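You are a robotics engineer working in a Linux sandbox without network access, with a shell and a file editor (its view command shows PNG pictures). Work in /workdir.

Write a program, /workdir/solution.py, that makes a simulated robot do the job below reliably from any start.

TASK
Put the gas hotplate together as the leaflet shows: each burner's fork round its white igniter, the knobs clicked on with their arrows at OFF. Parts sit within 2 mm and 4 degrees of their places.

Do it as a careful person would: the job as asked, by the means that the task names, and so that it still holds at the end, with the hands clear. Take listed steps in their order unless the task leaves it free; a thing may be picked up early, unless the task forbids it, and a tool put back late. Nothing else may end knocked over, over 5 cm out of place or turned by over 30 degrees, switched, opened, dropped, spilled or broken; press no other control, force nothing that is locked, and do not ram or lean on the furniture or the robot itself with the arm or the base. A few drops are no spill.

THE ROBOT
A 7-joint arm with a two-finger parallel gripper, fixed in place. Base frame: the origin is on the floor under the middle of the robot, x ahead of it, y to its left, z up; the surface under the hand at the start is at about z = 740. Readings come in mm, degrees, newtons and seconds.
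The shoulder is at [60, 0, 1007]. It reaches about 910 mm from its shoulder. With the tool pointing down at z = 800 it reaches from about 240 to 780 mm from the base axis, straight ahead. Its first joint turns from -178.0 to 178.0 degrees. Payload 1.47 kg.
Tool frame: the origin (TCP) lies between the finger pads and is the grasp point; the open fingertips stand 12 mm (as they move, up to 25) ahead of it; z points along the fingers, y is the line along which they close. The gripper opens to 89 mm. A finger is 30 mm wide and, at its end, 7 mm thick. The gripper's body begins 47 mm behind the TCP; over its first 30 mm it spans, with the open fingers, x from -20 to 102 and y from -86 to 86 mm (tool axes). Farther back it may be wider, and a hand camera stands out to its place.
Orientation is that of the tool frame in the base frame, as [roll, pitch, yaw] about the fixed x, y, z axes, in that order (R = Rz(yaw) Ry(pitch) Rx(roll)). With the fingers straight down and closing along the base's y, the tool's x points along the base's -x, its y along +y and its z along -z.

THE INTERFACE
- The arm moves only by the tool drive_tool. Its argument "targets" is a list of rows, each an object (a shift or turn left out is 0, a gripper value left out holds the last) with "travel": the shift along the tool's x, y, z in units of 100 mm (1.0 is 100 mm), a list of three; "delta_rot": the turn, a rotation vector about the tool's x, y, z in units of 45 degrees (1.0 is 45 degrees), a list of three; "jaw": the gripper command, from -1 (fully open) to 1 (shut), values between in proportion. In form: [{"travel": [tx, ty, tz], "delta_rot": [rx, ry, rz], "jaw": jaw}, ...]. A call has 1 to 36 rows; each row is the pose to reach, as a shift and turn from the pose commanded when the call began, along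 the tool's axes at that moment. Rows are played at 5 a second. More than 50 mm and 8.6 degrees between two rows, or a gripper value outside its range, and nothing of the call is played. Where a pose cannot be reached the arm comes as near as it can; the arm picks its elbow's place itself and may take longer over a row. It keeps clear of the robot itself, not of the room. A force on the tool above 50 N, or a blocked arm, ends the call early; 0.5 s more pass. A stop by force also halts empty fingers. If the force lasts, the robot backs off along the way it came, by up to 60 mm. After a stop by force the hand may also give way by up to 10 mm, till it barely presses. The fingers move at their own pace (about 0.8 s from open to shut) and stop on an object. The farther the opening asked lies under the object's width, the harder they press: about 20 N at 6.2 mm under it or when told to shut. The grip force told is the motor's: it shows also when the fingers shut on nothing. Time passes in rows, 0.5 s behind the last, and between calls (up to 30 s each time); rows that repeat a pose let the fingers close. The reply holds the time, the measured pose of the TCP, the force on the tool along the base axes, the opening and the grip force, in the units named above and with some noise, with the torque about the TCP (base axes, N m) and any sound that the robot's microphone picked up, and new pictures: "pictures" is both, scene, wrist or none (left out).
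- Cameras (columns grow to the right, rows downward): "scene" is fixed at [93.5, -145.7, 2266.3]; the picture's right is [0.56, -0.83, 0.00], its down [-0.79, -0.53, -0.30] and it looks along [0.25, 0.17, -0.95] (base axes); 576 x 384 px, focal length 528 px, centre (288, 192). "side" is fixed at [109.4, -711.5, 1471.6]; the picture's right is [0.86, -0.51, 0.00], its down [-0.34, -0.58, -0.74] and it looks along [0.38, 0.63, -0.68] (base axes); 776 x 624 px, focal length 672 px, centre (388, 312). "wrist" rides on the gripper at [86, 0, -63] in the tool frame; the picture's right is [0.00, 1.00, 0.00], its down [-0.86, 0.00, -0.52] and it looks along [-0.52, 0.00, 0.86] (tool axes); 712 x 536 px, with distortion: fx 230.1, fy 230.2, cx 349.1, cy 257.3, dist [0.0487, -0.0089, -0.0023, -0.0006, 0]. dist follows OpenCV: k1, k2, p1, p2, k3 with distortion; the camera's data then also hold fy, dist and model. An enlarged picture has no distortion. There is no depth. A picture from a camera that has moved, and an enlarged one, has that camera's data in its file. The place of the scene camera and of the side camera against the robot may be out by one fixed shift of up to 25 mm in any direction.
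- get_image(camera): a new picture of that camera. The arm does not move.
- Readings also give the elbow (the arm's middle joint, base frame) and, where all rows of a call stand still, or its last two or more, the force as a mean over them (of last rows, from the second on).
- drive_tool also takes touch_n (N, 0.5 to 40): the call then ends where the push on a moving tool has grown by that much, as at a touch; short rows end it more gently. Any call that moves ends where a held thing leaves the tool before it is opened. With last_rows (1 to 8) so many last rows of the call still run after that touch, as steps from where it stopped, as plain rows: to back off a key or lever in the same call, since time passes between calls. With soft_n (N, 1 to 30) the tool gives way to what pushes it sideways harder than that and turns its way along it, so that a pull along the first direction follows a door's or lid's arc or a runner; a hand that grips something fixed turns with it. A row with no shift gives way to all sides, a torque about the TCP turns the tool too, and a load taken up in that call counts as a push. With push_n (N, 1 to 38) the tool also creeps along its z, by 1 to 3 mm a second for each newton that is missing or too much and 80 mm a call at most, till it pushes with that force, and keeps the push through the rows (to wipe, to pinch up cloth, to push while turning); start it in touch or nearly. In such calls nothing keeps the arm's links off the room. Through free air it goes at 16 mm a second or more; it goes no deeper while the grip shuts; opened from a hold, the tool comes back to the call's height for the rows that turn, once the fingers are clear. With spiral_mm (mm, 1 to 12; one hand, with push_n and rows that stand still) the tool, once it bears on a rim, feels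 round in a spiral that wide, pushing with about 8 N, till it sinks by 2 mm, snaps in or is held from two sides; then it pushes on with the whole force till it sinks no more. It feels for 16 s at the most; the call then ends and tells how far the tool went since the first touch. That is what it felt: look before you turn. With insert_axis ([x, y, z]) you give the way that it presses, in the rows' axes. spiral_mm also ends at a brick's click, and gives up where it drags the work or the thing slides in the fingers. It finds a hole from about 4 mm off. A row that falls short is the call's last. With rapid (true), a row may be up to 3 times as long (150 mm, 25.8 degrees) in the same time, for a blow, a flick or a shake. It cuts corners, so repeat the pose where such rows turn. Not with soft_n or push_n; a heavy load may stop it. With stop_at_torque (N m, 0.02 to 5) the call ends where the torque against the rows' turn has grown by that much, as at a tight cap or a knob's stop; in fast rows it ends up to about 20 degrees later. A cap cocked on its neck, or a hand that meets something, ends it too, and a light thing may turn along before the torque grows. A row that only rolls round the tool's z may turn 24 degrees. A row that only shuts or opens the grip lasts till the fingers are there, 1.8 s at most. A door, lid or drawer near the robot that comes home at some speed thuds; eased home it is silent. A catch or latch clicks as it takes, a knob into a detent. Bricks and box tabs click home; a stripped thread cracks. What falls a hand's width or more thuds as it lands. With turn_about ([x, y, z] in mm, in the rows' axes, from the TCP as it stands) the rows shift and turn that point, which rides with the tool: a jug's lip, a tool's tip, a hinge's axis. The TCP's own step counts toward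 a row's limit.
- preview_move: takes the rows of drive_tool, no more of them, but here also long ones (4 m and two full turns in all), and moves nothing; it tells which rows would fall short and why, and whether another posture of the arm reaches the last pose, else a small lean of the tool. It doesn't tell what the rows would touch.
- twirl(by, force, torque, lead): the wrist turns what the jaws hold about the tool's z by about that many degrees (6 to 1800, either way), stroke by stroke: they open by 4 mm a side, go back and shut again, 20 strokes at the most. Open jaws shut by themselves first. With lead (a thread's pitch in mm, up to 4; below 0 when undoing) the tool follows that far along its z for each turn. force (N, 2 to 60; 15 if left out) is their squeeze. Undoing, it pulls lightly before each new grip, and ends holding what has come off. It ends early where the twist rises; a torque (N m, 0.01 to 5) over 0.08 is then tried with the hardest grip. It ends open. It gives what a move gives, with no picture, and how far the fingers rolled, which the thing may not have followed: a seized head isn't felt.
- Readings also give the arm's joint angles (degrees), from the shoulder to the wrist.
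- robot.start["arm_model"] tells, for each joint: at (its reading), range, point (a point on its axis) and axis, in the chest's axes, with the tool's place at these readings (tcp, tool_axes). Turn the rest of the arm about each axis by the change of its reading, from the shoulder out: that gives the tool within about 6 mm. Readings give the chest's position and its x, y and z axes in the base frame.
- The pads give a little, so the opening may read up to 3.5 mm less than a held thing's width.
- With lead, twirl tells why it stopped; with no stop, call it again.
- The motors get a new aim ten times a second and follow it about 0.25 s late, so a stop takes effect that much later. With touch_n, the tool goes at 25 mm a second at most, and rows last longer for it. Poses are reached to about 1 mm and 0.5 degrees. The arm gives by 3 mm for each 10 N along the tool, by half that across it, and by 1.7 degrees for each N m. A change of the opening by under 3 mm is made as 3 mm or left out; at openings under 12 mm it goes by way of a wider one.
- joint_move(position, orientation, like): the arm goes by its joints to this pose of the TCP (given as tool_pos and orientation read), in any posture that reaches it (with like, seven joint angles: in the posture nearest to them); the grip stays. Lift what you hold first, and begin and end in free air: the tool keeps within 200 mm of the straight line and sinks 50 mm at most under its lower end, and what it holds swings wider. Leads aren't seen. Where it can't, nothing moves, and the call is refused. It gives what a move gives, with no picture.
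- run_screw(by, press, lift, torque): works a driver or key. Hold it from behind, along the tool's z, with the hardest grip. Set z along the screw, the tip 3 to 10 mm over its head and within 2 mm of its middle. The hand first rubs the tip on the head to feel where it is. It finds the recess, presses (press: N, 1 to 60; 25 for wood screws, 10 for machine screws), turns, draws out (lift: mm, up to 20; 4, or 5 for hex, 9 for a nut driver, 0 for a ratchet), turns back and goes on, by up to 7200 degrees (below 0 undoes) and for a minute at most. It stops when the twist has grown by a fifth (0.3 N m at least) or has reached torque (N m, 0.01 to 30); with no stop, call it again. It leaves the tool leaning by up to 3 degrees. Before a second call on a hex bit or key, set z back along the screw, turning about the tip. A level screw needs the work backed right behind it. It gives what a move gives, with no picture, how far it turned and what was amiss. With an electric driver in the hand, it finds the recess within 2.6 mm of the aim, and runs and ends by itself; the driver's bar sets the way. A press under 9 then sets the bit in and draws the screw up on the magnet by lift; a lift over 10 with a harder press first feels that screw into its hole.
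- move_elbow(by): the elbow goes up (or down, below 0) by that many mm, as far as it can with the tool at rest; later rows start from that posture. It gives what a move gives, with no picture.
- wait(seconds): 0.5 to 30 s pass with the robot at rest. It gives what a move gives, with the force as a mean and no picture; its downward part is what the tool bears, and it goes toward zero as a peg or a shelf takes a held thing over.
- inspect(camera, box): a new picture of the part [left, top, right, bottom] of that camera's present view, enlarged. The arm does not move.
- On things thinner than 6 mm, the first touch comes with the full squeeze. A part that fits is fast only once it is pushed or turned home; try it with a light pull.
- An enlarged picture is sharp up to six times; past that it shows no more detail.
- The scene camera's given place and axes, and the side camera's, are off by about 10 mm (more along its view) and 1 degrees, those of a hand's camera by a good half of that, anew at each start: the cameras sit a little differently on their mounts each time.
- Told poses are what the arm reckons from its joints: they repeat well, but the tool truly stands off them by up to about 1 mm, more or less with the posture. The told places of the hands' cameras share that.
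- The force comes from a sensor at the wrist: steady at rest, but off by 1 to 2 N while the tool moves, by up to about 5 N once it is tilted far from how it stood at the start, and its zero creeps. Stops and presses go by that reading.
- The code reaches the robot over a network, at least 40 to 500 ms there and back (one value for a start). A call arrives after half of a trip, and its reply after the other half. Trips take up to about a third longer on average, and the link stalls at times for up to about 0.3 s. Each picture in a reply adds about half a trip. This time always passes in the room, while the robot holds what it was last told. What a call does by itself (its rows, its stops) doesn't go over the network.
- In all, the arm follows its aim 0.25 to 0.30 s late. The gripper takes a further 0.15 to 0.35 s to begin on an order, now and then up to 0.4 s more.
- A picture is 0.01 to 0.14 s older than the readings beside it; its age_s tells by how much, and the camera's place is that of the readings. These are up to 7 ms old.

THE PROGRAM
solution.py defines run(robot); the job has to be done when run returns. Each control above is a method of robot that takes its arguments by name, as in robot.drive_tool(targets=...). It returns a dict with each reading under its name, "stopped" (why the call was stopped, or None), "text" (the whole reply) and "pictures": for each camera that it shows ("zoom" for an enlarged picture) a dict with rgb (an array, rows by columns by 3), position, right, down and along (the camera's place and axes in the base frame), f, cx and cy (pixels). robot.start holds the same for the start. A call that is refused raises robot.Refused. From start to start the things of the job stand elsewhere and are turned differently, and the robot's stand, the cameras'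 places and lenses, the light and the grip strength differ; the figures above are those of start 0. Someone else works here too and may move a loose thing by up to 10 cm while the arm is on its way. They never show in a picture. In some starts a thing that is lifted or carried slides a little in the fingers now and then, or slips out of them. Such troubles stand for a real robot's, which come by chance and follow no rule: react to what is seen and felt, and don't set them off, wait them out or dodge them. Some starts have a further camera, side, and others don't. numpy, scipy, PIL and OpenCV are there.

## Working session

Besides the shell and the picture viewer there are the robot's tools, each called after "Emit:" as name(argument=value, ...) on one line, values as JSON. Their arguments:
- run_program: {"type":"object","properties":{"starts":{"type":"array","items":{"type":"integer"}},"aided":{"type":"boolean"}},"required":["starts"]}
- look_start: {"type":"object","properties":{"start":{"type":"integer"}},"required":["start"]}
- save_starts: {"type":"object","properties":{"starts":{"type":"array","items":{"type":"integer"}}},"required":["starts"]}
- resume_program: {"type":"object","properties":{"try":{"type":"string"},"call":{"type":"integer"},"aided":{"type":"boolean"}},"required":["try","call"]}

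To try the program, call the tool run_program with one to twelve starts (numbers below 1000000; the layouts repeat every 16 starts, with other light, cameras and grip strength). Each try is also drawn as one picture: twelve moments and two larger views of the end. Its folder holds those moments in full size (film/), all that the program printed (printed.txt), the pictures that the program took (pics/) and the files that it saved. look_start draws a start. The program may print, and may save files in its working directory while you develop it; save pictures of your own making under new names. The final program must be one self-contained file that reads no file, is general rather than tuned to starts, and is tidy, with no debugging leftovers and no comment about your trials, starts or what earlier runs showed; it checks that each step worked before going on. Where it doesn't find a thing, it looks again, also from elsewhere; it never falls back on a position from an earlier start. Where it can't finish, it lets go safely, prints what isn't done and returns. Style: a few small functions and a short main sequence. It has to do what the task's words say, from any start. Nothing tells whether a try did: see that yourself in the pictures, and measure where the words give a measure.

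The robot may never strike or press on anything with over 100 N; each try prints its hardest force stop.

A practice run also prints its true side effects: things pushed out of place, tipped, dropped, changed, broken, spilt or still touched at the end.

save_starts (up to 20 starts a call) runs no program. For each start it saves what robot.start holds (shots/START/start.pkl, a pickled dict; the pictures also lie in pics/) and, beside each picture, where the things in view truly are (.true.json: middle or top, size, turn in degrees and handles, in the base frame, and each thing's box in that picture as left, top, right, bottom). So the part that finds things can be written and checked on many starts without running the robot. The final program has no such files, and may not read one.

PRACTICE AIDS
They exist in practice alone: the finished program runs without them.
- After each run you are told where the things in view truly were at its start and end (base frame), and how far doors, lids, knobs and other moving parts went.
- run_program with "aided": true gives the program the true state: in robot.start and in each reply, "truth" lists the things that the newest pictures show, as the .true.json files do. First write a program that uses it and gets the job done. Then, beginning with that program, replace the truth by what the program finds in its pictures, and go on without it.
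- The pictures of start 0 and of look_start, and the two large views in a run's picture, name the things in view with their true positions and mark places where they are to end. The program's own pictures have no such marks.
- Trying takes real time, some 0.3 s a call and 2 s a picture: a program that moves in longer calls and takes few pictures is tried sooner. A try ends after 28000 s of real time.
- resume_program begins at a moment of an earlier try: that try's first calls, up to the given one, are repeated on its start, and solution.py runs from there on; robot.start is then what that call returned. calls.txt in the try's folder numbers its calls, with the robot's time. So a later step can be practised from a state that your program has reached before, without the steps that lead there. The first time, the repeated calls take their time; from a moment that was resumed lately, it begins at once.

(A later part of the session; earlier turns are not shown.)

View /workdir/v/a.png

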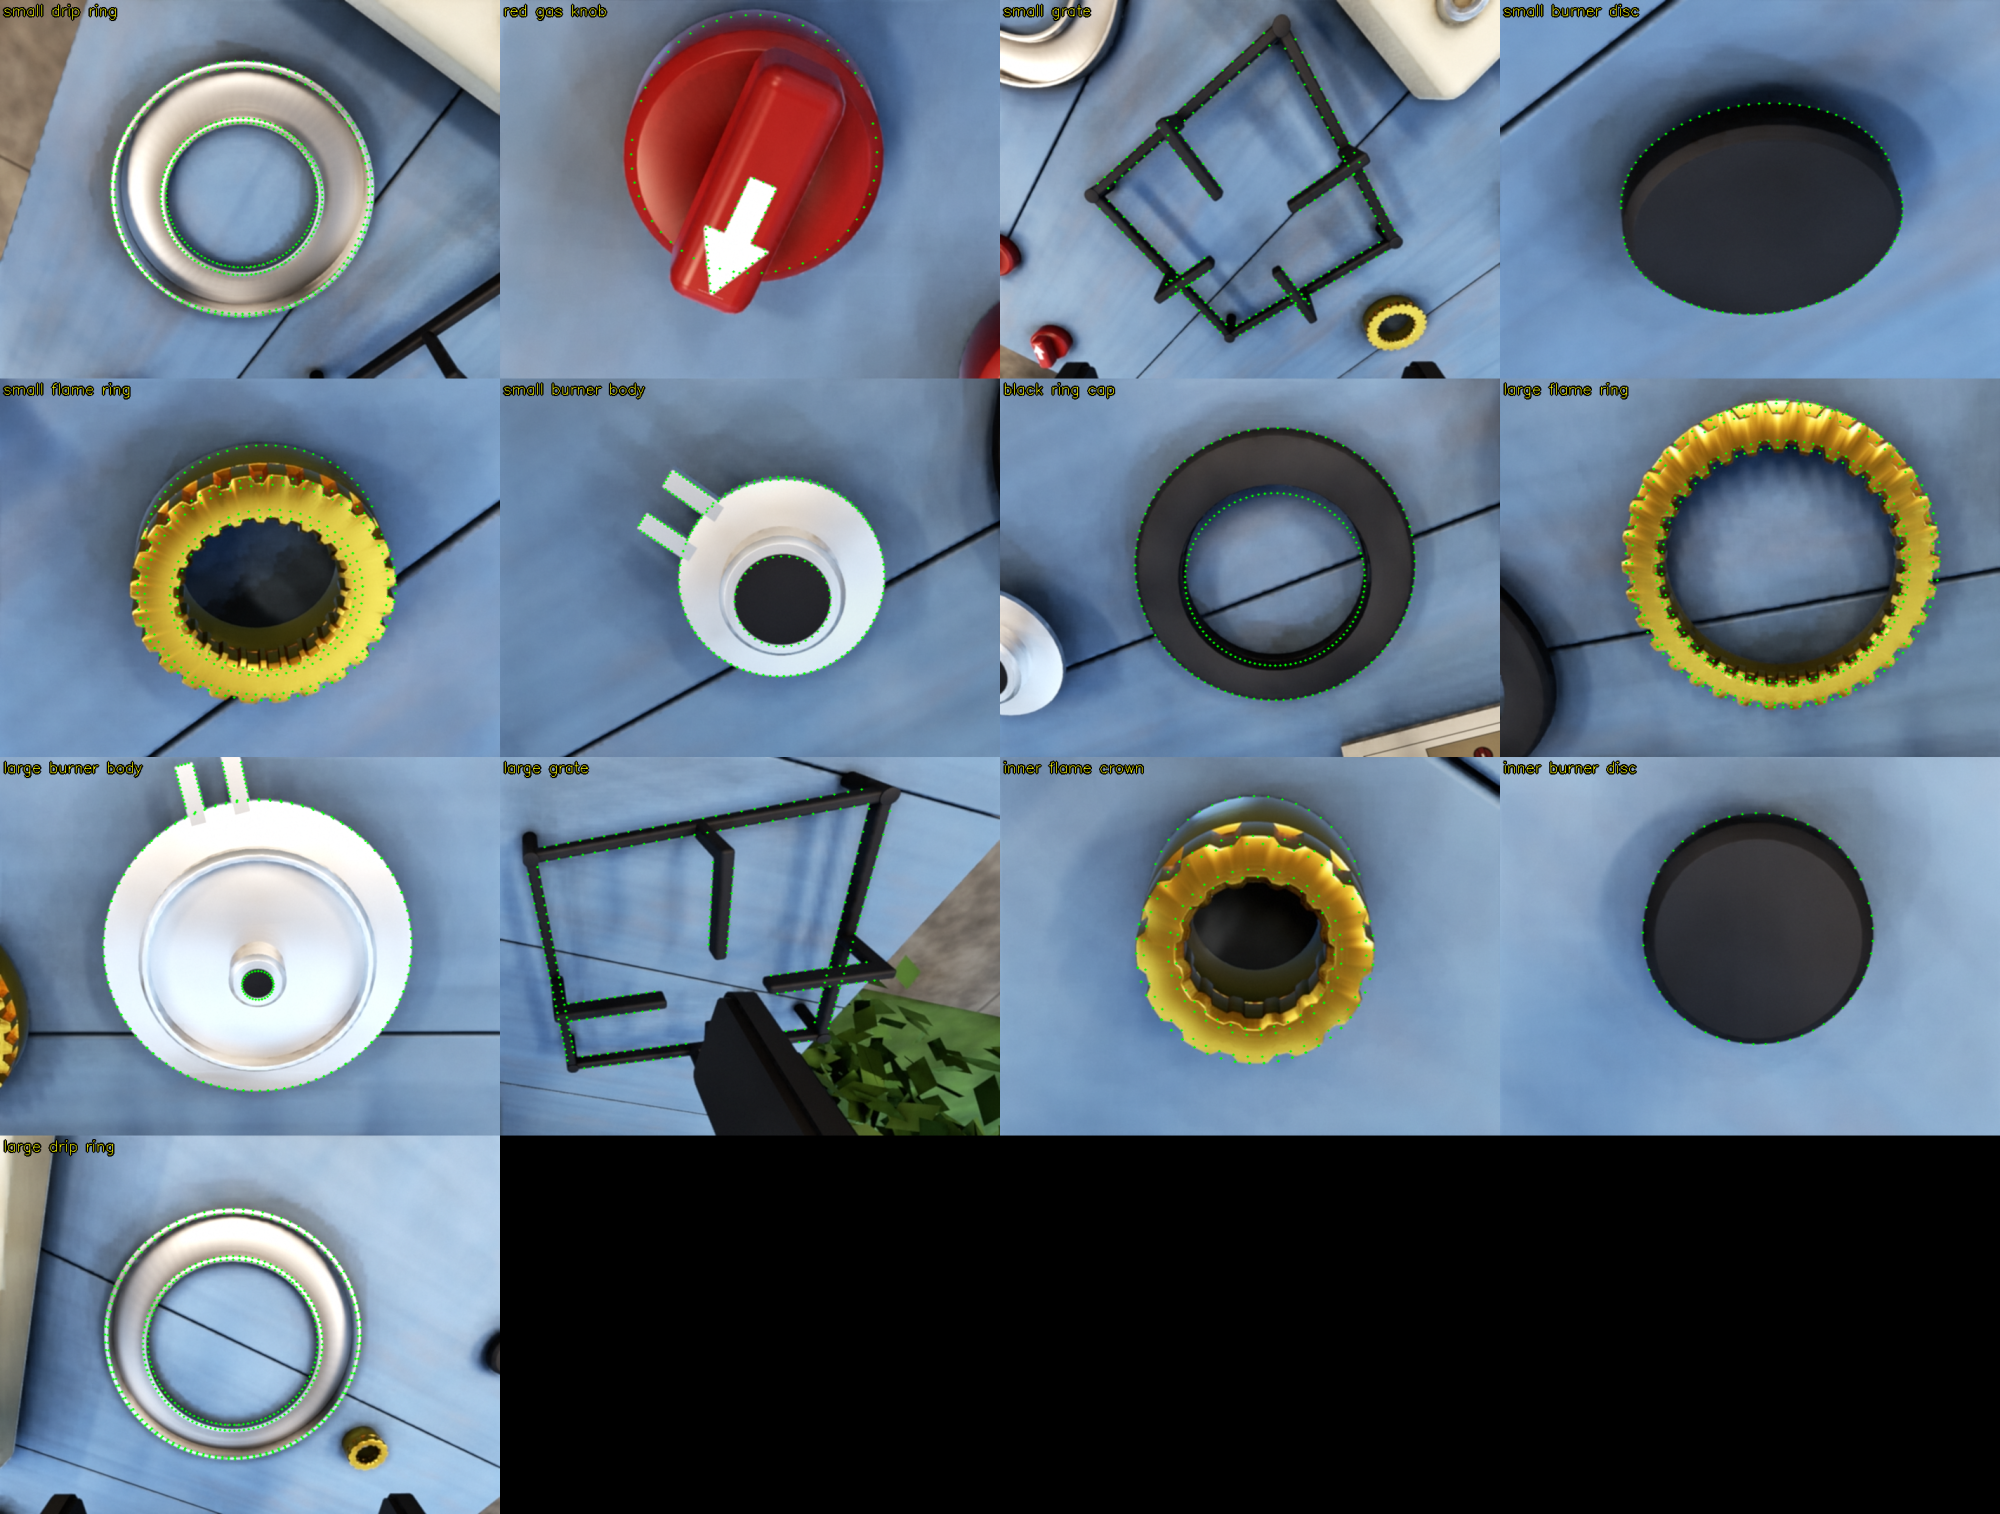

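```bash
cd /workdir; ls -la . src runs; wc -l src/*; cat src/a_geometry.py src/b_parts.py
```

```text
.:
total 92
drwxr-xr-x  8 agent agent 4096 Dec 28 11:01 .
drwxr-xr-x 22 root  root  4096 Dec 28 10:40 ..
-rw-r--r--  1 agent agent  435 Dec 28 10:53 cal1.pkl
-rw-r--r--  1 agent agent  600 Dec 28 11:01 cal1b.pkl
-rw-r--r--  1 agent agent 1070 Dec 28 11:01 dev.py
-rw-r--r--  1 agent agent 2889 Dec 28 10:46 devlib.py
-rw-r--r--  1 agent agent 4367 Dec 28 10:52 geo.py
-rw-r--r--  1 agent agent 1410 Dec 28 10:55 m.py
drwxr-xr-x  2 agent agent 4096 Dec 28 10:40 pics
drwxr-xr-x  9 agent agent 4096 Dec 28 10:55 runs
-rw-r--r--  1 agent agent  576 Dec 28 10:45 sheet.py
drwxr-xr-x 18 agent agent 4096 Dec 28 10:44 shots
-rw-r--r--  1 agent agent 4299 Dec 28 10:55 solution.py
drwxr-xr-x  2 agent agent 4096 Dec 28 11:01 src
drwxr-xr-x  3 agent agent 4096 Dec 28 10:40 start0
-rw-r--r--  1 agent agent  920 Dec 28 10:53 t1.py
-rw-r--r--  1 agent agent  861 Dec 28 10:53 t2.py
-rw-r--r--  1 agent agent 1655 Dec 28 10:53 t3.py
-rw-r--r--  1 agent agent 1883 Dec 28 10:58 t4.py
-rw-r--r--  1 agent agent  945 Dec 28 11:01 t5.py
drwxr-xr-x  2 agent agent 4096 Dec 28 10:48 v

runs:
total 36
drwxr-xr-x 9 agent agent 4096 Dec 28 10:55 .
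drwxr-xr-x 8 agent agent 4096 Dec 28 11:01 ..
drwxr-xr-x 3 agent agent 4096 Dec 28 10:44 002_start1
drwxr-xr-x 4 agent agent 4096 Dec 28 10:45 003_start1
drwxr-xr-x 4 agent agent 4096 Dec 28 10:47 004_start1
drwxr-xr-x 4 agent agent 4096 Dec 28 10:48 005_start1
drwxr-xr-x 4 agent agent 4096 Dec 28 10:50 006_start1
drwxr-xr-x 4 agent agent 4096 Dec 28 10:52 007_start1
drwxr-xr-x 4 agent agent 4096 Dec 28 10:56 008_start1

src:
total 40
drwxr-xr-x 2 agent agent 4096 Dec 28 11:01 .
drwxr-xr-x 8 agent agent 4096 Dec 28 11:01 ..
-rw-r--r-- 1 agent agent 2051 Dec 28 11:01 a_geometry.py
-rw-r--r-- 1 agent agent 7362 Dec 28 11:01 b_parts.py
-rw-r--r-- 1 agent agent 4923 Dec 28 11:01 c_arm.py
-rw-r--r-- 1 agent agent 9680 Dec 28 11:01 d_vision.py
   72 src/a_geometry.py
  149 src/b_parts.py
  107 src/c_arm.py
  183 src/d_vision.py
  511 total
"""Puts the gas hotplate together, in the order of its leaflet.

The hand camera is calibrated on the hotplate. Each part is then found by its colour, measured by
fitting its known edges, picked up, measured again in the fingers, lowered on to its seat by touch
and checked. Lengths are in mm, angles in degrees; poses are 4 x 4 matrices.
"""
from dataclasses import dataclass

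import cv2
import numpy as np
from numpy.linalg import inv, norm
from scipy.spatial.transform import Rotation

UP = np.array([0.0, 0.0, 1.0])


class Trouble(Exception):
    """A step did not work out."""


# ---------------------------------------------------------------- poses

def frame(*values):
    """The pose for a shift and a rotation vector: x, y, z, rx, ry, rz (0 where left out)."""
    return frames(np.r_[values, np.zeros(6 - len(values))])


def frames(values):
    """The same as frame, for an array of such rows."""
    poses = np.zeros(values.shape[:-1] + (4, 4))
    poses[..., :3, :3] = Rotation.from_rotvec(values[..., 3:], degrees=True).as_matrix()
    poses[..., :3, 3] = values[..., :3]
    poses[..., 3, 3] = 1
    return poses


def values_of(pose):
    """The inverse of frames."""
    turn = Rotation.from_matrix(pose[..., :3, :3]).as_rotvec(degrees=True)
    return np.concatenate([pose[..., :3, 3], turn], axis=-1)


def spin(angle):
    return frame(0, 0, 0, 0, 0, angle)


def raised(pose, by):
    return frame(0, 0, by) @ pose


def apply(pose, points):
    return np.asarray(points, float) @ np.swapaxes(pose[..., :3, :3], -1, -2) + pose[..., None, :3, 3]


def wrap(angle, period=360):
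    return (angle + period / 2) % period - period / 2


def heading(pose):
    """The turn about the vertical, read from the pose's y axis."""
    return np.degrees(np.arctan2(-pose[..., 0, 1], pose[..., 1, 1]))


def lean(pose):
    """The angle between the pose's z axis and the vertical line."""
    return np.degrees(np.arccos(np.minimum(abs(pose[..., 2, 2]), 1)))


def unit(vectors):
    return vectors / norm(vectors, axis=-1, keepdims=True)


# ---------------------------------------------------------------- the hotplate and its parts
# A shape is a list of edge samples. Each holds four corners of the solid's cross-section (the one
# that stands out most, as seen from the camera, makes the edge), the edge's direction and its
# shade: 1 where the solid is brighter than what lies beside it, -1 where darker, 0 if unknown.

def samples(points, along, section, shade):
    out = np.cross(along, UP)
    corners = [points + side * out + z * UP for side, z in (section * 4)[:4]]
    return np.stack(corners + [along, np.full_like(along, shade)], axis=1)


def circle(section, shade=0, hole=False, at=(0, 0)):
    """The outline of a turned solid, or of a hole in one; section lists (radius, height)."""
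    count = int(np.clip(section[0][0] * 3.1, 31, 101))
    angle = np.arange(count) * 2 * np.pi / count
    way = -1 if hole else 1
    along = way * np.c_[-np.sin(angle), np.cos(angle), 0 * angle]
    return samples(np.r_[at, 0.0], along, [(way * r, z) for r, z in section], shade)


def line(start, end, section, shade=0, step=1.5):
    """A straight edge with the solid on its left; section lists (way to the right, height)."""
    start, end = np.r_[start, 0.0], np.r_[end, 0.0]
    count = max(2, int(norm(end - start) / step))
    points = start + np.outer((np.arange(count) + 0.5) / count, end - start)
    return samples(points, np.tile(unit(end - start), (count, 1)), section, shade)


def bar(start, end, half, low, high, shade=0, step=1.5):
    """Both long edges of a level bar."""
    section = [(half, low), (half, high)]
    return np.vstack([line(start, end, section, shade, step), line(end, start, section, shade, step)])


def drip_ring(outer, inner):
    return np.vstack([circle([(outer, 0), (outer, 14)]), circle([(outer - 2, 14)], 1, hole=True),
                      circle([(inner, 0), (inner, 6)], hole=True), circle([(inner + 2, 6)])])


def burner_body(flange, dot, top):
    prongs = [bar((x, -flange - 1), (x, -flange - 11.5), 2.5, 17.5, 17.5, 1, 1) for x in (-6.4, 6.4)]
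    tips = [line((x - 2, -flange - 12), (x + 2, -flange - 12), [(0, 17.5)], 1, 1) for x in (-6.4, 6.4)]
    return np.vstack([circle([(flange, 17.5)]), circle([(flange, 14), (flange, 17.5)]),
                      circle([(dot, top)], -1)] + prongs + tips)


def flame_ring(outer, inner, top, tooth):
    return np.vstack([circle([(outer, 0), (outer, top)]), circle([(outer, top)], 1),
                      circle([(outer - tooth, top)], 1), circle([(inner + 1, top)], 1, hole=True),
                      circle([(inner + 1 + tooth, top)], 1, hole=True)])


def cap(outer, inner=None):
    edges = [circle([(outer, 6), (outer, 12), (outer - 2, 14)], -1)]
    if inner:
        edges.append(circle([(inner, 14)], hole=True))
    return np.vstack(edges)


def grate(half):
    edges = []
    for x, y in ((1, 0), (0, 1), (-1, 0), (0, -1)):
        out, side = np.array([x, y]), np.array([-y, x])
        edges.append(bar(half * out - (half - 6) * side, half * out + (half - 6) * side, 3, 25.5, 32.5, -1, 7))
        edges.append(bar(33 * out, (half - 5) * out, 3.3, 58.5, 67.5, -1, 5))
    return np.vstack(edges)


def knob():
    arrow = [(0, 14.3), (-4.5, 5.5), (-1.9, 5.5), (-1.9, -2.8), (1.9, -2.8), (1.9, 5.5), (4.5, 5.5)]
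    edges = [line(a, b, [(0, 27.1)], 1, 1) for a, b in zip(arrow, arrow[1:] + arrow[:1])]
    return np.vstack(edges + [circle([(17, 0), (17, 11.5), (15.5, 13)])])


@dataclass(eq=False)
class Part:
    """A part, in its own frame: the origin is the middle of its underside."""
    name: str
    shape: np.ndarray
    colour: str
    radii: tuple        # inner and outer radius
    top: float
    hold: tuple         # where the fingertips go; they close along y
    width: float        # the opening when it is held
    play: float         # how much wider the fingers open to take it
    seat: tuple         # its place on the hotplate
    entry: float        # it may meet the hotplate from this far over its seat
    period: float = 0   # the least turn that leaves it the same; 0 for a round part
    pose: np.ndarray = None
    done: bool = False


# The hotplate's frame: the origin is on its top, under the large burner; y points away from the knobs.
DECK = 60
OUTLINE = [(-120, -194), (340, -194), (340, 116), (-120, 116)]
LARGE, SMALL = (0, 0), (235, 0)
PLATES = [(LARGE, 62), (SMALL, 40)]
IGNITERS = [(0, -57), (235, -35)]
STEMS = [(-50, -151), (50, -151), (235, -151)]
SOCKETS = [(x + i * half, j * half) for x, half in ((0, 98), (235, 79)) for i in (-1, 1) for j in (-1, 1)]
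PLATE_EDGES = np.vstack([circle([(r - 0.2, 0), (r - 0.2, 3.8), (r - 1.4, 5)], -1, at=at) for at, r in PLATES])
FITTING_EDGES = np.vstack([circle([(11, 0), (11, 6)], at=at) for at in SOCKETS]
                          + [circle([(8, 6)], at=at) for at in SOCKETS]
                          + [circle([(12, 0), (12, 3)], at=at) for at in STEMS])


def leaflet_parts():
    """The loose parts, in the order in which the leaflet puts them on."""
    return [
        Part("large drip ring", drip_ring(89, 63), "steel", (63, 89), 14, (0, 87.4, 4), 3, 13, (*LARGE, 0), 38),
        Part("small drip ring", drip_ring(67, 41), "steel", (41, 67), 14, (0, 65.2, 4), 3.5, 13, (*SMALL, 0), 38),
        Part("large burner body", burner_body(50, 4.8, 31.6), "white", (0, 50), 31.5, (0, 0, 19.5), 18, 12,
             (*LARGE, 5), 22, 360),
        Part("small burner body", burner_body(28, 12.3, 29.6), "white", (0, 28), 29.5, (0, 0, 19.5), 33, 12,
             (*SMALL, 5), 22, 360),
        Part("inner flame crown", flame_ring(16, 9.7, 21, 1), "brass", (9.7, 16), 21, (0, 0, 8), 32, 12,
             (*LARGE, 22.5), 15),
        Part("large flame ring", flame_ring(48, 36.3, 17, 1.8), "brass", (36.3, 48), 17, (0, 40.5, 8), 15, 12,
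             (*LARGE, 22.5), 22),
        Part("small flame ring", flame_ring(26.5, 17.3, 17, 1.5), "brass", (17.3, 26.5), 17, (0, 0, 4), 53, 12,
             (*SMALL, 22.5), 15),
        Part("inner burner disc", cap(18), "black", (0, 18), 14, (0, 0, 4), 36, 12, (*LARGE, 37.5), 7),
        Part("black ring cap", cap(50, 32), "black", (32, 50), 14, (0, 39.2, 7), 21.5, 12, (*LARGE, 33.5), 19),
        Part("small burner disc", cap(29), "black", (0, 29), 14, (0, 0, 4), 58, 12, (*SMALL, 33.5), 7),
        Part("large grate", grate(98), "black", (95, 101), 68, (46, 0, 55), 7, 14, (*LARGE, 0), 8, 90),
        Part("small grate", grate(79), "black", (76, 82), 68, (45, 0, 55), 7, 14, (*SMALL, 0), 8, 90),
    ] + [Part("red gas knob", knob(), "red", (0, 17), 27, (0, 0, 14.5), 12, 12, (*at, 3), 14, 360) for at in STEMS]


def grips(part):
    """The fingertips' poses on a part: by turn about the part, by side of the camera, by tilt."""
    if part.colour == "red":
        turns = [90]
    else:
        turns = range(0, 360, 90 if part.period == 90 else 10)
    tip = tip_depth(part.width)
    return np.array([[[spin(turn) @ frame(*part.hold, 0, 0, side) @ frame(0, 0, 0, 180) @ tilted(tilt, tip)
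                       for tilt in TILTS] for side in (0, 180)] for turn in turns])


TILTS = (0, 12, 20, 26, 32, 38, 44)


def tilted(tilt, tip):
    """The tool, tilted with its camera up, such that the fingers' lowest corner is level with the origin."""
    corner = max(15 - tilt / 2, 5)
    return frame(-corner, 0, 0, 0, tilt) @ frame(15, 0, -tip)
```

```bash
cd /workdir; cat src/c_arm.py src/d_vision.py; cat dev.py t5.py sheet.py
```

```text
# ---------------------------------------------------------------- the arm

SHOULDER = np.array([60.0, 0.0, 1007.0])
WIDEST = 89


def tip_depth(width):
    """How far the fingertips stand ahead of the TCP: they swing on links of 55 mm."""
    return np.sqrt(55 ** 2 - (width / 2 - 8.9) ** 2) - 29.5


def hand_boxes(width):
    """The fingers and the gripper's body as boxes (least corner, greatest corner) in the tool frame."""
    gap, tip = width / 2, tip_depth(width)
    finger = np.array([[(-15, gap, tip - 39), (15, gap + 7, tip)],
                       [(-8, gap, tip - 39), (8, gap + 13, tip - 11)],
                       [(-17, gap, tip - 55), (17, gap + 28, tip - 36)],
                       [(-17, gap, -95), (17, min(gap + 65, 86), tip - 55)]])
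    return np.vstack([finger, np.sort(finger * (1, -1, 1), axis=1), [[(-20, -50, -170), (20, 50, -47)]]])


def hand_points(width):
    """Points all over the hand, with its camera and the wrist."""
    mounts = [[(68, -17, -95), (104, 17, -45)], [(-60, -17, -130), (-20, 17, -75)], [(-48, -48, -290), (48, 48, -130)]]
    grid = np.array(np.meshgrid(*[(0, 0.5, 1)] * 3)).reshape(3, -1).T
    return np.vstack([low + grid * (high - low) for low, high in np.vstack([hand_boxes(width), mounts])])


def bearing(pose):
    """The direction from the shoulder to a pose."""
    return np.degrees(np.arctan2(pose[..., 1, 3], pose[..., 0, 3] - SHOULDER[0]))


def wrist_roll(tool):
    """0 where the camera is on the hand's far side. The last joint cannot pass 180."""
    return wrap(heading(tool) + 180 - bearing(tool))


def strain(tool):
    """What tool poses cost the arm: near full stretch, at the end of the roll, or with a straight wrist."""
    along = tool[..., :3, 2]
    flange = tool[..., :3, 3] - 247 * along - SHOULDER
    outward = unit(flange - along * np.sum(flange * along, axis=-1, keepdims=True))
    wrist = flange - 76 * outward
    reach = norm(wrist, axis=-1)
    droop = np.arccos(np.clip((reach ** 2 + 352 ** 2 - 298 ** 2) / (2 * 352 * reach), -1, 1))[..., None]
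    forearm = unit(wrist) * np.cos(droop) - unit(UP - unit(wrist) * unit(wrist)[..., 2:]) * np.sin(droop)
    bend = np.degrees(np.arccos(np.clip(np.sum(forearm * along, axis=-1), -1, 1)))
    return (np.maximum(reach - 600, 0) * 0.5 + np.maximum(reach - 635, 0) * 20 + np.maximum(260 - reach, 0)
            + np.maximum(abs(wrist_roll(tool)) - 125, 0) ** 2 * 0.05 + np.maximum(30 - bend, 0) * 2)


class Arm:
    """Drives the tool through poses given in the base frame."""

    def __init__(self, robot):
        self.robot = robot
        self.note(robot.start)
        self.aim = self.pose

    def note(self, reply):
        self.reply = reply
        self.width = reply["width"]
        self.pose = frame(*reply["tool_pos"])
        self.pose[:3, :3] = Rotation.from_euler("xyz", reply["orientation"], degrees=True).as_matrix()

    def play(self, poses, opening=None, **options):
        """One call, one row a pose. Tells whether it ran to its end."""
        steps = values_of(inv(self.aim) @ np.array(poses))
        rows = [{"travel": (step[:3] / 100).tolist(), "delta_rot": (step[3:] / 45).tolist()} for step in steps]
        if opening is not None:
            rows = [dict(row, jaw=float(np.clip(1 - 2 * opening / WIDEST, -1, 1))) for row in rows]
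        self.note(self.robot.drive_tool(targets=rows, **options))
        complete = not self.reply["stopped"] and not any(key.startswith("out of reach") for key in self.reply)
        error = values_of(inv(poses[-1]) @ self.pose)
        if complete and norm(error[:3]) < 4 and norm(error[3:]) < 3:
            self.aim = poses[-1] @ frames(error * 0.25)
            return True
        self.aim = self.pose
        return False

    def path(self, goal, step):
        """Poses on the straight line to the goal, turning the way that the last joint allows."""
        start, joint = self.aim, self.reply["joint angles"][6]
        roll = wrap(wrist_roll(start) + joint) - joint
        turn = wrist_roll(goal) - roll + wrap(bearing(goal) - bearing(start))
        if abs(wrap(turn)) < 15:
            turn = wrap(turn)
        rest = values_of(inv(start) @ spin(-turn) @ goal)[3:]
        shift = goal[:3, 3] - start[:3, 3]
        count = int(max(norm(shift) / step, (abs(turn) + norm(rest)) / 7.5)) + 1
        poses = []
        for share in np.arange(1, count + 1) / count:
            poses.append(spin(share * turn) @ start @ frame(0, 0, 0, *share * rest))
            poses[-1][:3, 3] = start[:3, 3] + share * shift
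        return poses

    def follow(self, poses, opening=None, **options):
        return all(self.play(poses[k:k + 36], opening, **options) for k in range(0, len(poses), 36))

    def go(self, goal, opening=None, step=40, **options):
        return self.follow(self.path(goal, step), opening, **options)

    def set_fingers(self, opening):
        self.play([self.aim] * 3, opening)


# ---------------------------------------------------------------- measuring with the hand camera

class View:
    """An enlarged (and so undistorted) picture, with the pose of the hand that took it."""

    def __init__(self, picture, eye):
        self.rgb = picture["rgb"].astype(np.float32)
        self.focal, self.centre = picture["f"], np.array([picture["cx"], picture["cy"]])
        self.eye, self.width = eye, eye.arm.width
        self.tool = told_pose(picture) @ inv(eye.told_mount)

    @property
    def camera(self):
        return self.tool @ self.eye.mount

    def pixels(self, points):
        local = (points - self.camera[:3, 3]) @ self.camera[:3, :3]
        return self.centre + self.focal * local[..., :2] / np.maximum(local[..., 2:], 1)

    def colours(self, points, blur=0.8):
        """The colours at a table of points; blur is in pixels."""
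        image = cv2.GaussianBlur(self.rgb, (0, 0), blur)
        return cv2.remap(image, self.pixels(points).astype(np.float32), None, cv2.INTER_LINEAR,
                         borderMode=cv2.BORDER_REPLICATE)

    def shows(self, points):
        """Which points lie in the picture and not behind the hand."""
        pixels = self.pixels(points)
        free = np.all((pixels > 4) & (pixels < np.array(self.rgb.shape[1::-1]) - 5), axis=-1)
        lens = self.eye.mount[:3, 3]
        rays = (points - self.tool[:3, 3]) @ self.tool[:3, :3] - lens + 1e-9
        for low, high in hand_boxes(self.width):
            near, far = (low - 1.5 - lens) / rays, (high + 1.5 - lens) / rays
            enter, leave = np.minimum(near, far).max(axis=-1), np.maximum(near, far).min(axis=-1)
            free &= (enter > leave) | (enter > 1)
        return free

    def edges(self, shape, poses):
        """Where a shape's edges lie as seen from here, and the directions across them."""
        lens = apply(inv(poses), [self.camera[:3, 3]])
        across = unit(np.cross(shape[:, 0] - lens, shape[:, 4]))
        outermost = np.einsum("nkd,...nd->...nk", shape[:, :4], across).argmax(axis=-1)
        return apply(poses, shape[np.arange(len(shape)), outermost]), across @ np.swapaxes(poses[..., :3, :3], -1, -2)

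    def contrast(self, points, across, shade, scale):
        """How strong an edge is at each of a table of points, between samples about scale mm to its sides."""
        pixel = norm(points.mean(axis=(0, 1)) - self.camera[:3, 3]) / self.focal
        half = max(scale, 1.3 * pixel)
        step = np.subtract(*np.split(self.colours(np.hstack([points - half * across, points + half * across]),
                                                  0.6 * half / pixel), 2, axis=1))
        return norm(step, axis=-1) * (shade * step.sum(axis=-1) >= 0)


def told_pose(picture):
    pose = frame(*picture["position"])
    pose[:3, :3] = Rotation.from_matrix(np.c_[picture["right"], picture["down"], picture["along"]]).as_matrix()
    return pose


class Eye:
    """The hand camera. Its mount is its pose in the tool frame."""

    def __init__(self, robot, arm):
        self.robot, self.arm = robot, arm
        picture = robot.start["pictures"]["wrist"]
        self.lens = np.array([[picture["f"], 0, picture["cx"]], [0, picture.get("fy", picture["f"]), picture["cy"]], [0, 0, 1]])
        self.distortion = np.array(picture.get("dist", np.zeros(5)), float)
        self.size = np.array(picture["rgb"].shape[1::-1])
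        self.mount = self.told_mount = inv(arm.pose) @ told_pose(picture)

    def look(self, points=None):
        """A picture that takes in these points, or the whole view."""
        middle = half = self.size / 2
        if points is not None:
            local = apply(inv(self.arm.pose @ self.mount), points)
            rays = np.clip(local / np.maximum(local[:, 2:], 1), -1.7, 1.7)
            pixels = cv2.projectPoints(rays, np.zeros(3), np.zeros(3), self.lens, self.distortion)[0][:, 0]
            low, high = np.clip(pixels.min(axis=0), 0, self.size), np.clip(pixels.max(axis=0), 0, self.size)
            half = half * np.clip(np.max((high - low) / self.size) * 1.1, 1 / 7, 1)
            middle = np.clip((low + high) / 2, half, self.size - half)
        box = np.r_[middle - half, middle + half].round().astype(int).tolist()
        return View(self.robot.inspect(camera="wrist", box=box)["pictures"]["zoom"], self)


def extent(shape, pose, margin):
    """Points round a shape, to frame a picture of it."""
    points = shape[:, :4].reshape(-1, 3)[::3]
    return apply(pose, np.vstack([points + margin * np.array(way) for way in ((1, 0, 0), (-1, 0, 0), (0, 1, 0), (0, -1, 0))]))


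def edge_score(shape, views, poses, scale):
    """For each pose, how well the shape's edges fall on edges of the pictures."""
    total = 0
    for view in views:
        seen = view.shows(view.edges(shape, poses[0])[0])
        if seen.any():
            strength = view.contrast(*view.edges(shape[seen], poses), shape[seen, 5, 0], scale)
            total = total + np.sum(strength / (strength + 40), axis=1)
    return total + np.zeros(len(poses))


def search(shape, views, pose, spread, pivot):
    """The best pose within about a spread of this one, by random trials that close in."""
    random = np.random.default_rng(0)
    shape = shape[random.permutation(len(shape))[:160]]
    levers = norm(shape[:, 0] - pivot[:3, 3], axis=1).mean() * np.pi / 180
    reach = np.max(spread * [1, 1, 1, levers, levers, levers])
    trials, size = np.zeros((1, 6)), reach
    while True:
        trials = trials[np.arange(500) % len(trials)]
        trials[20:] += random.normal(size=(480, 6)) * np.minimum(spread, size / np.r_[1, 1, 1, levers, levers, levers])
        poses = pose @ pivot @ frames(trials) @ inv(pivot)
        score = edge_score(shape, views, poses, max(size / 3, 0.3)) - 0.5 * np.sum((trials / spread) ** 2, axis=1)
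        trials = trials[np.argsort(-score)[:20]]
        if size < 0.5:
            return pose @ pivot @ frames(trials[0]) @ inv(pivot)
        size *= 0.55


def edge_offsets(shape, view, pose, reach):
    """For each edge sample in view: its place, the direction across it, the way to the picture's edge, a weight."""
    points, across = view.edges(shape, pose)
    seen = view.shows(points)
    points, across, ways = points[seen], across[seen], np.linspace(-reach, reach, 31)
    if not seen.any():
        return points, across, np.zeros(0), np.zeros(0)
    strength = view.contrast(points[:, None] + ways[:, None] * across[:, None], across[:, None], shape[seen, 5, :1], reach / 8)
    left, mid, right = strength[:, :-2], strength[:, 1:-1], strength[:, 2:]
    peaks = mid * (mid >= left) * (mid > right)
    rows, best = np.arange(len(points)), np.argmax(peaks * np.exp(-(ways[1:-1] / reach) ** 2), axis=1)
    left, mid, right, peak = (a[rows, best] for a in (left, mid, right, peaks))
    fraction = np.clip(0.5 * (right - left) / np.maximum(2 * mid - left - right, 1e-6), -1, 1)
    return points, across, ways[best + 1] + fraction * (ways[1] - ways[0]), peak ** 2 / (peak ** 2 + 15 ** 2)


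def motion_rows(points, across, pose):
    """How far edges move across themselves for small shifts and turns about a pose."""
    across = across @ pose[:3, :3]
    return np.hstack([across, np.radians(np.cross(apply(inv(pose), points), across))])


def robust_step(rows, offsets, weights, scale, spread, so_far):
    """The change that best closes the offsets, ignoring stray ones; the total change is expected within spread."""
    step = np.zeros(len(spread))
    for _ in range(6):
        weight = weights / (1 + ((offsets - rows @ step) / scale) ** 2) / 0.6 ** 2
        step = np.linalg.solve((rows.T * weight) @ rows + np.diag(spread ** -2.0),
                               (rows.T * weight) @ offsets - so_far / spread ** 2)
    return step


def fit(shape, views, pose, spread, pivot=(0, 0, 0)):
    """A shape's pose, and the share of its edges that the pictures confirm.

    spread tells how far off the given pose may be: three shifts, and three turns about the pivot."""
    spread, pivot = np.maximum(spread, 1e-3), frame(*pivot)
    found = search(shape, views, pose, spread, pivot)
    for reach in (1.5, 1.0, 0.8, 0.8):
        points, across, offsets, weights = map(np.concatenate, zip(*[edge_offsets(shape, v, found, reach) for v in views]))
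        rows = motion_rows(points, across, found @ pivot)
        step = robust_step(rows, offsets, weights, reach / 4, spread, values_of(inv(pose @ pivot) @ found @ pivot))
        found = found @ pivot @ frames(step) @ inv(pivot)
    confirmed = np.sum(weights * (abs(offsets - rows @ step) < 0.4))
    return found, confirmed / max(len(weights), len(shape) / 3)


def calibrate(eye, views, base):
    """Fits the camera's mount and the hotplate's pose together to views of its two plates."""
    spread, start = np.array([50, 50, 20, 0.05, 0.05, 20, 8, 8, 8, 1.5, 1.5, 1.5]), base
    for reach in (14, 10, 6, 4, 2.5, 1.5, 1.2):
        rows, offsets, weights = [], [], []
        for view in views:
            points, across, offset, weight = edge_offsets(PLATE_EDGES, view, base, reach)
            rows.append(np.hstack([motion_rows(points, across, base), -motion_rows(points, across, view.camera)]))
            offsets.append(offset)
            weights.append(weight)
        rows, offsets, weights = map(np.concatenate, (rows, offsets, weights))
        so_far = np.r_[values_of(inv(start) @ base), values_of(inv(eye.told_mount) @ eye.mount)]
        step = robust_step(rows, offsets, weights, reach / 2.5, spread, so_far)
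        base, eye.mount = base @ frames(step[:6]), eye.mount @ frames(step[6:])
    return base, np.mean(weights * (abs(offsets - rows @ step) < 0.8))


import glob,json,pickle,cv2,numpy as np,types,sys
from sheet import sheet
S=types.ModuleType('S'); sys.modules['S']=S
exec(''.join(open(f).read() for f in sorted(glob.glob('/workdir/src/[a-y]*.py'))),S.__dict__)
globals().update({k:v for k,v in S.__dict__.items() if not k.startswith('__')})
class FakeArm: width=88.7
class FakeEye:
    def __init__(s,told,mount=None): s.told_mount=told; s.mount=told if mount is None else mount; s.arm=FakeArm()
def eye_of(start):
    a=FakeArm(); S.Arm.note(a,start); return FakeEye(inv(a.pose)@told_pose(start['pictures']['wrist']))
def overlay(v,shape,pose,im=None,col=(0,255,0),gamma=1):
    if im is None: im=np.ascontiguousarray((255*(v.rgb[...,::-1]/255)**gamma).astype(np.uint8))
    P,n=v.edges(shape,pose); ok=v.shows(P)
    for u in v.pixels(P)[ok]: cv2.circle(im,(int(round(u[0]*16)),int(round(u[1]*16))),18,col,-1,cv2.LINE_AA,4)
    return im
def txt(im,t,y=22):
    cv2.putText(im,t,(4,y),0,.7,(0,0,0),4); cv2.putText(im,t,(4,y),0,.7,(0,255,255),1); return im
np.set_printoptions(precision=2,suppress=True,linewidth=170)
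from dev import *
import time
eye=eye_of(pickle.load(open('shots/1/start.pkl','rb')))
ld=lambda f:[(l['tag'],View(l['pic'],eye)) for l in pickle.load(open(f,'rb'))]
L=ld('runs/006_start1/log.pkl')
b,q=calibrate(eye,[v for t,v in L if t!='base'],frame(451,169,800,0,0,-89)); print(values_of(b),q,values_of(inv(eye.told_mount)@eye.mount))
pickle.dump((eye.told_mount,eye.mount,b),open('cal1b.pkl','wb'))
T=json.load(open('shots/1/pics/000_side.true.json'))['things']
parts={p.name:p for p in leaflet_parts()}
ims=[]
for n,v in ld('runs/005_start1/log.pkl'):
    t=[x for x in T if x['name']==n][0]; p=parts[n]; P=frame(*t['centre'][:2],740,0,0,t['yaw'])
    if 'body' in n: P=P@frame(0,6)
    t0=time.time(); F,q=fit(p.shape,[v],P@frame(3,-2),np.array([3,3,1,.01,.01,3 if p.period else 0]))
    print(n,values_of(inv(P)@F),round(q,2),round(time.time()-t0,2)); ims.append(txt(overlay(v,p.shape,F),n))
cv2.imwrite('v/a.png',sheet(ims[1::2],4,2000))
import sys,cv2,numpy as np
def sheet(ims,cols,w=None):
    h0=max(i.shape[0] for i in ims); w0=max(i.shape[1] for i in ims)
    rows=(len(ims)+cols-1)//cols
    S=np.zeros((rows*h0,cols*w0,3),np.uint8)
    for k,i in enumerate(ims):
        S[k//cols*h0:k//cols*h0+i.shape[0],k%cols*w0:k%cols*w0+i.shape[1]]=i
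    if w: S=cv2.resize(S,None,fx=w/S.shape[1],fy=w/S.shape[1],interpolation=cv2.INTER_AREA)
    return S
if __name__=='__main__':
    out=sys.argv[1]; cols=int(sys.argv[2]); w=int(sys.argv[3])
    cv2.imwrite(out,sheet([cv2.imread(f) for f in sys.argv[4:]],cols,w))
```

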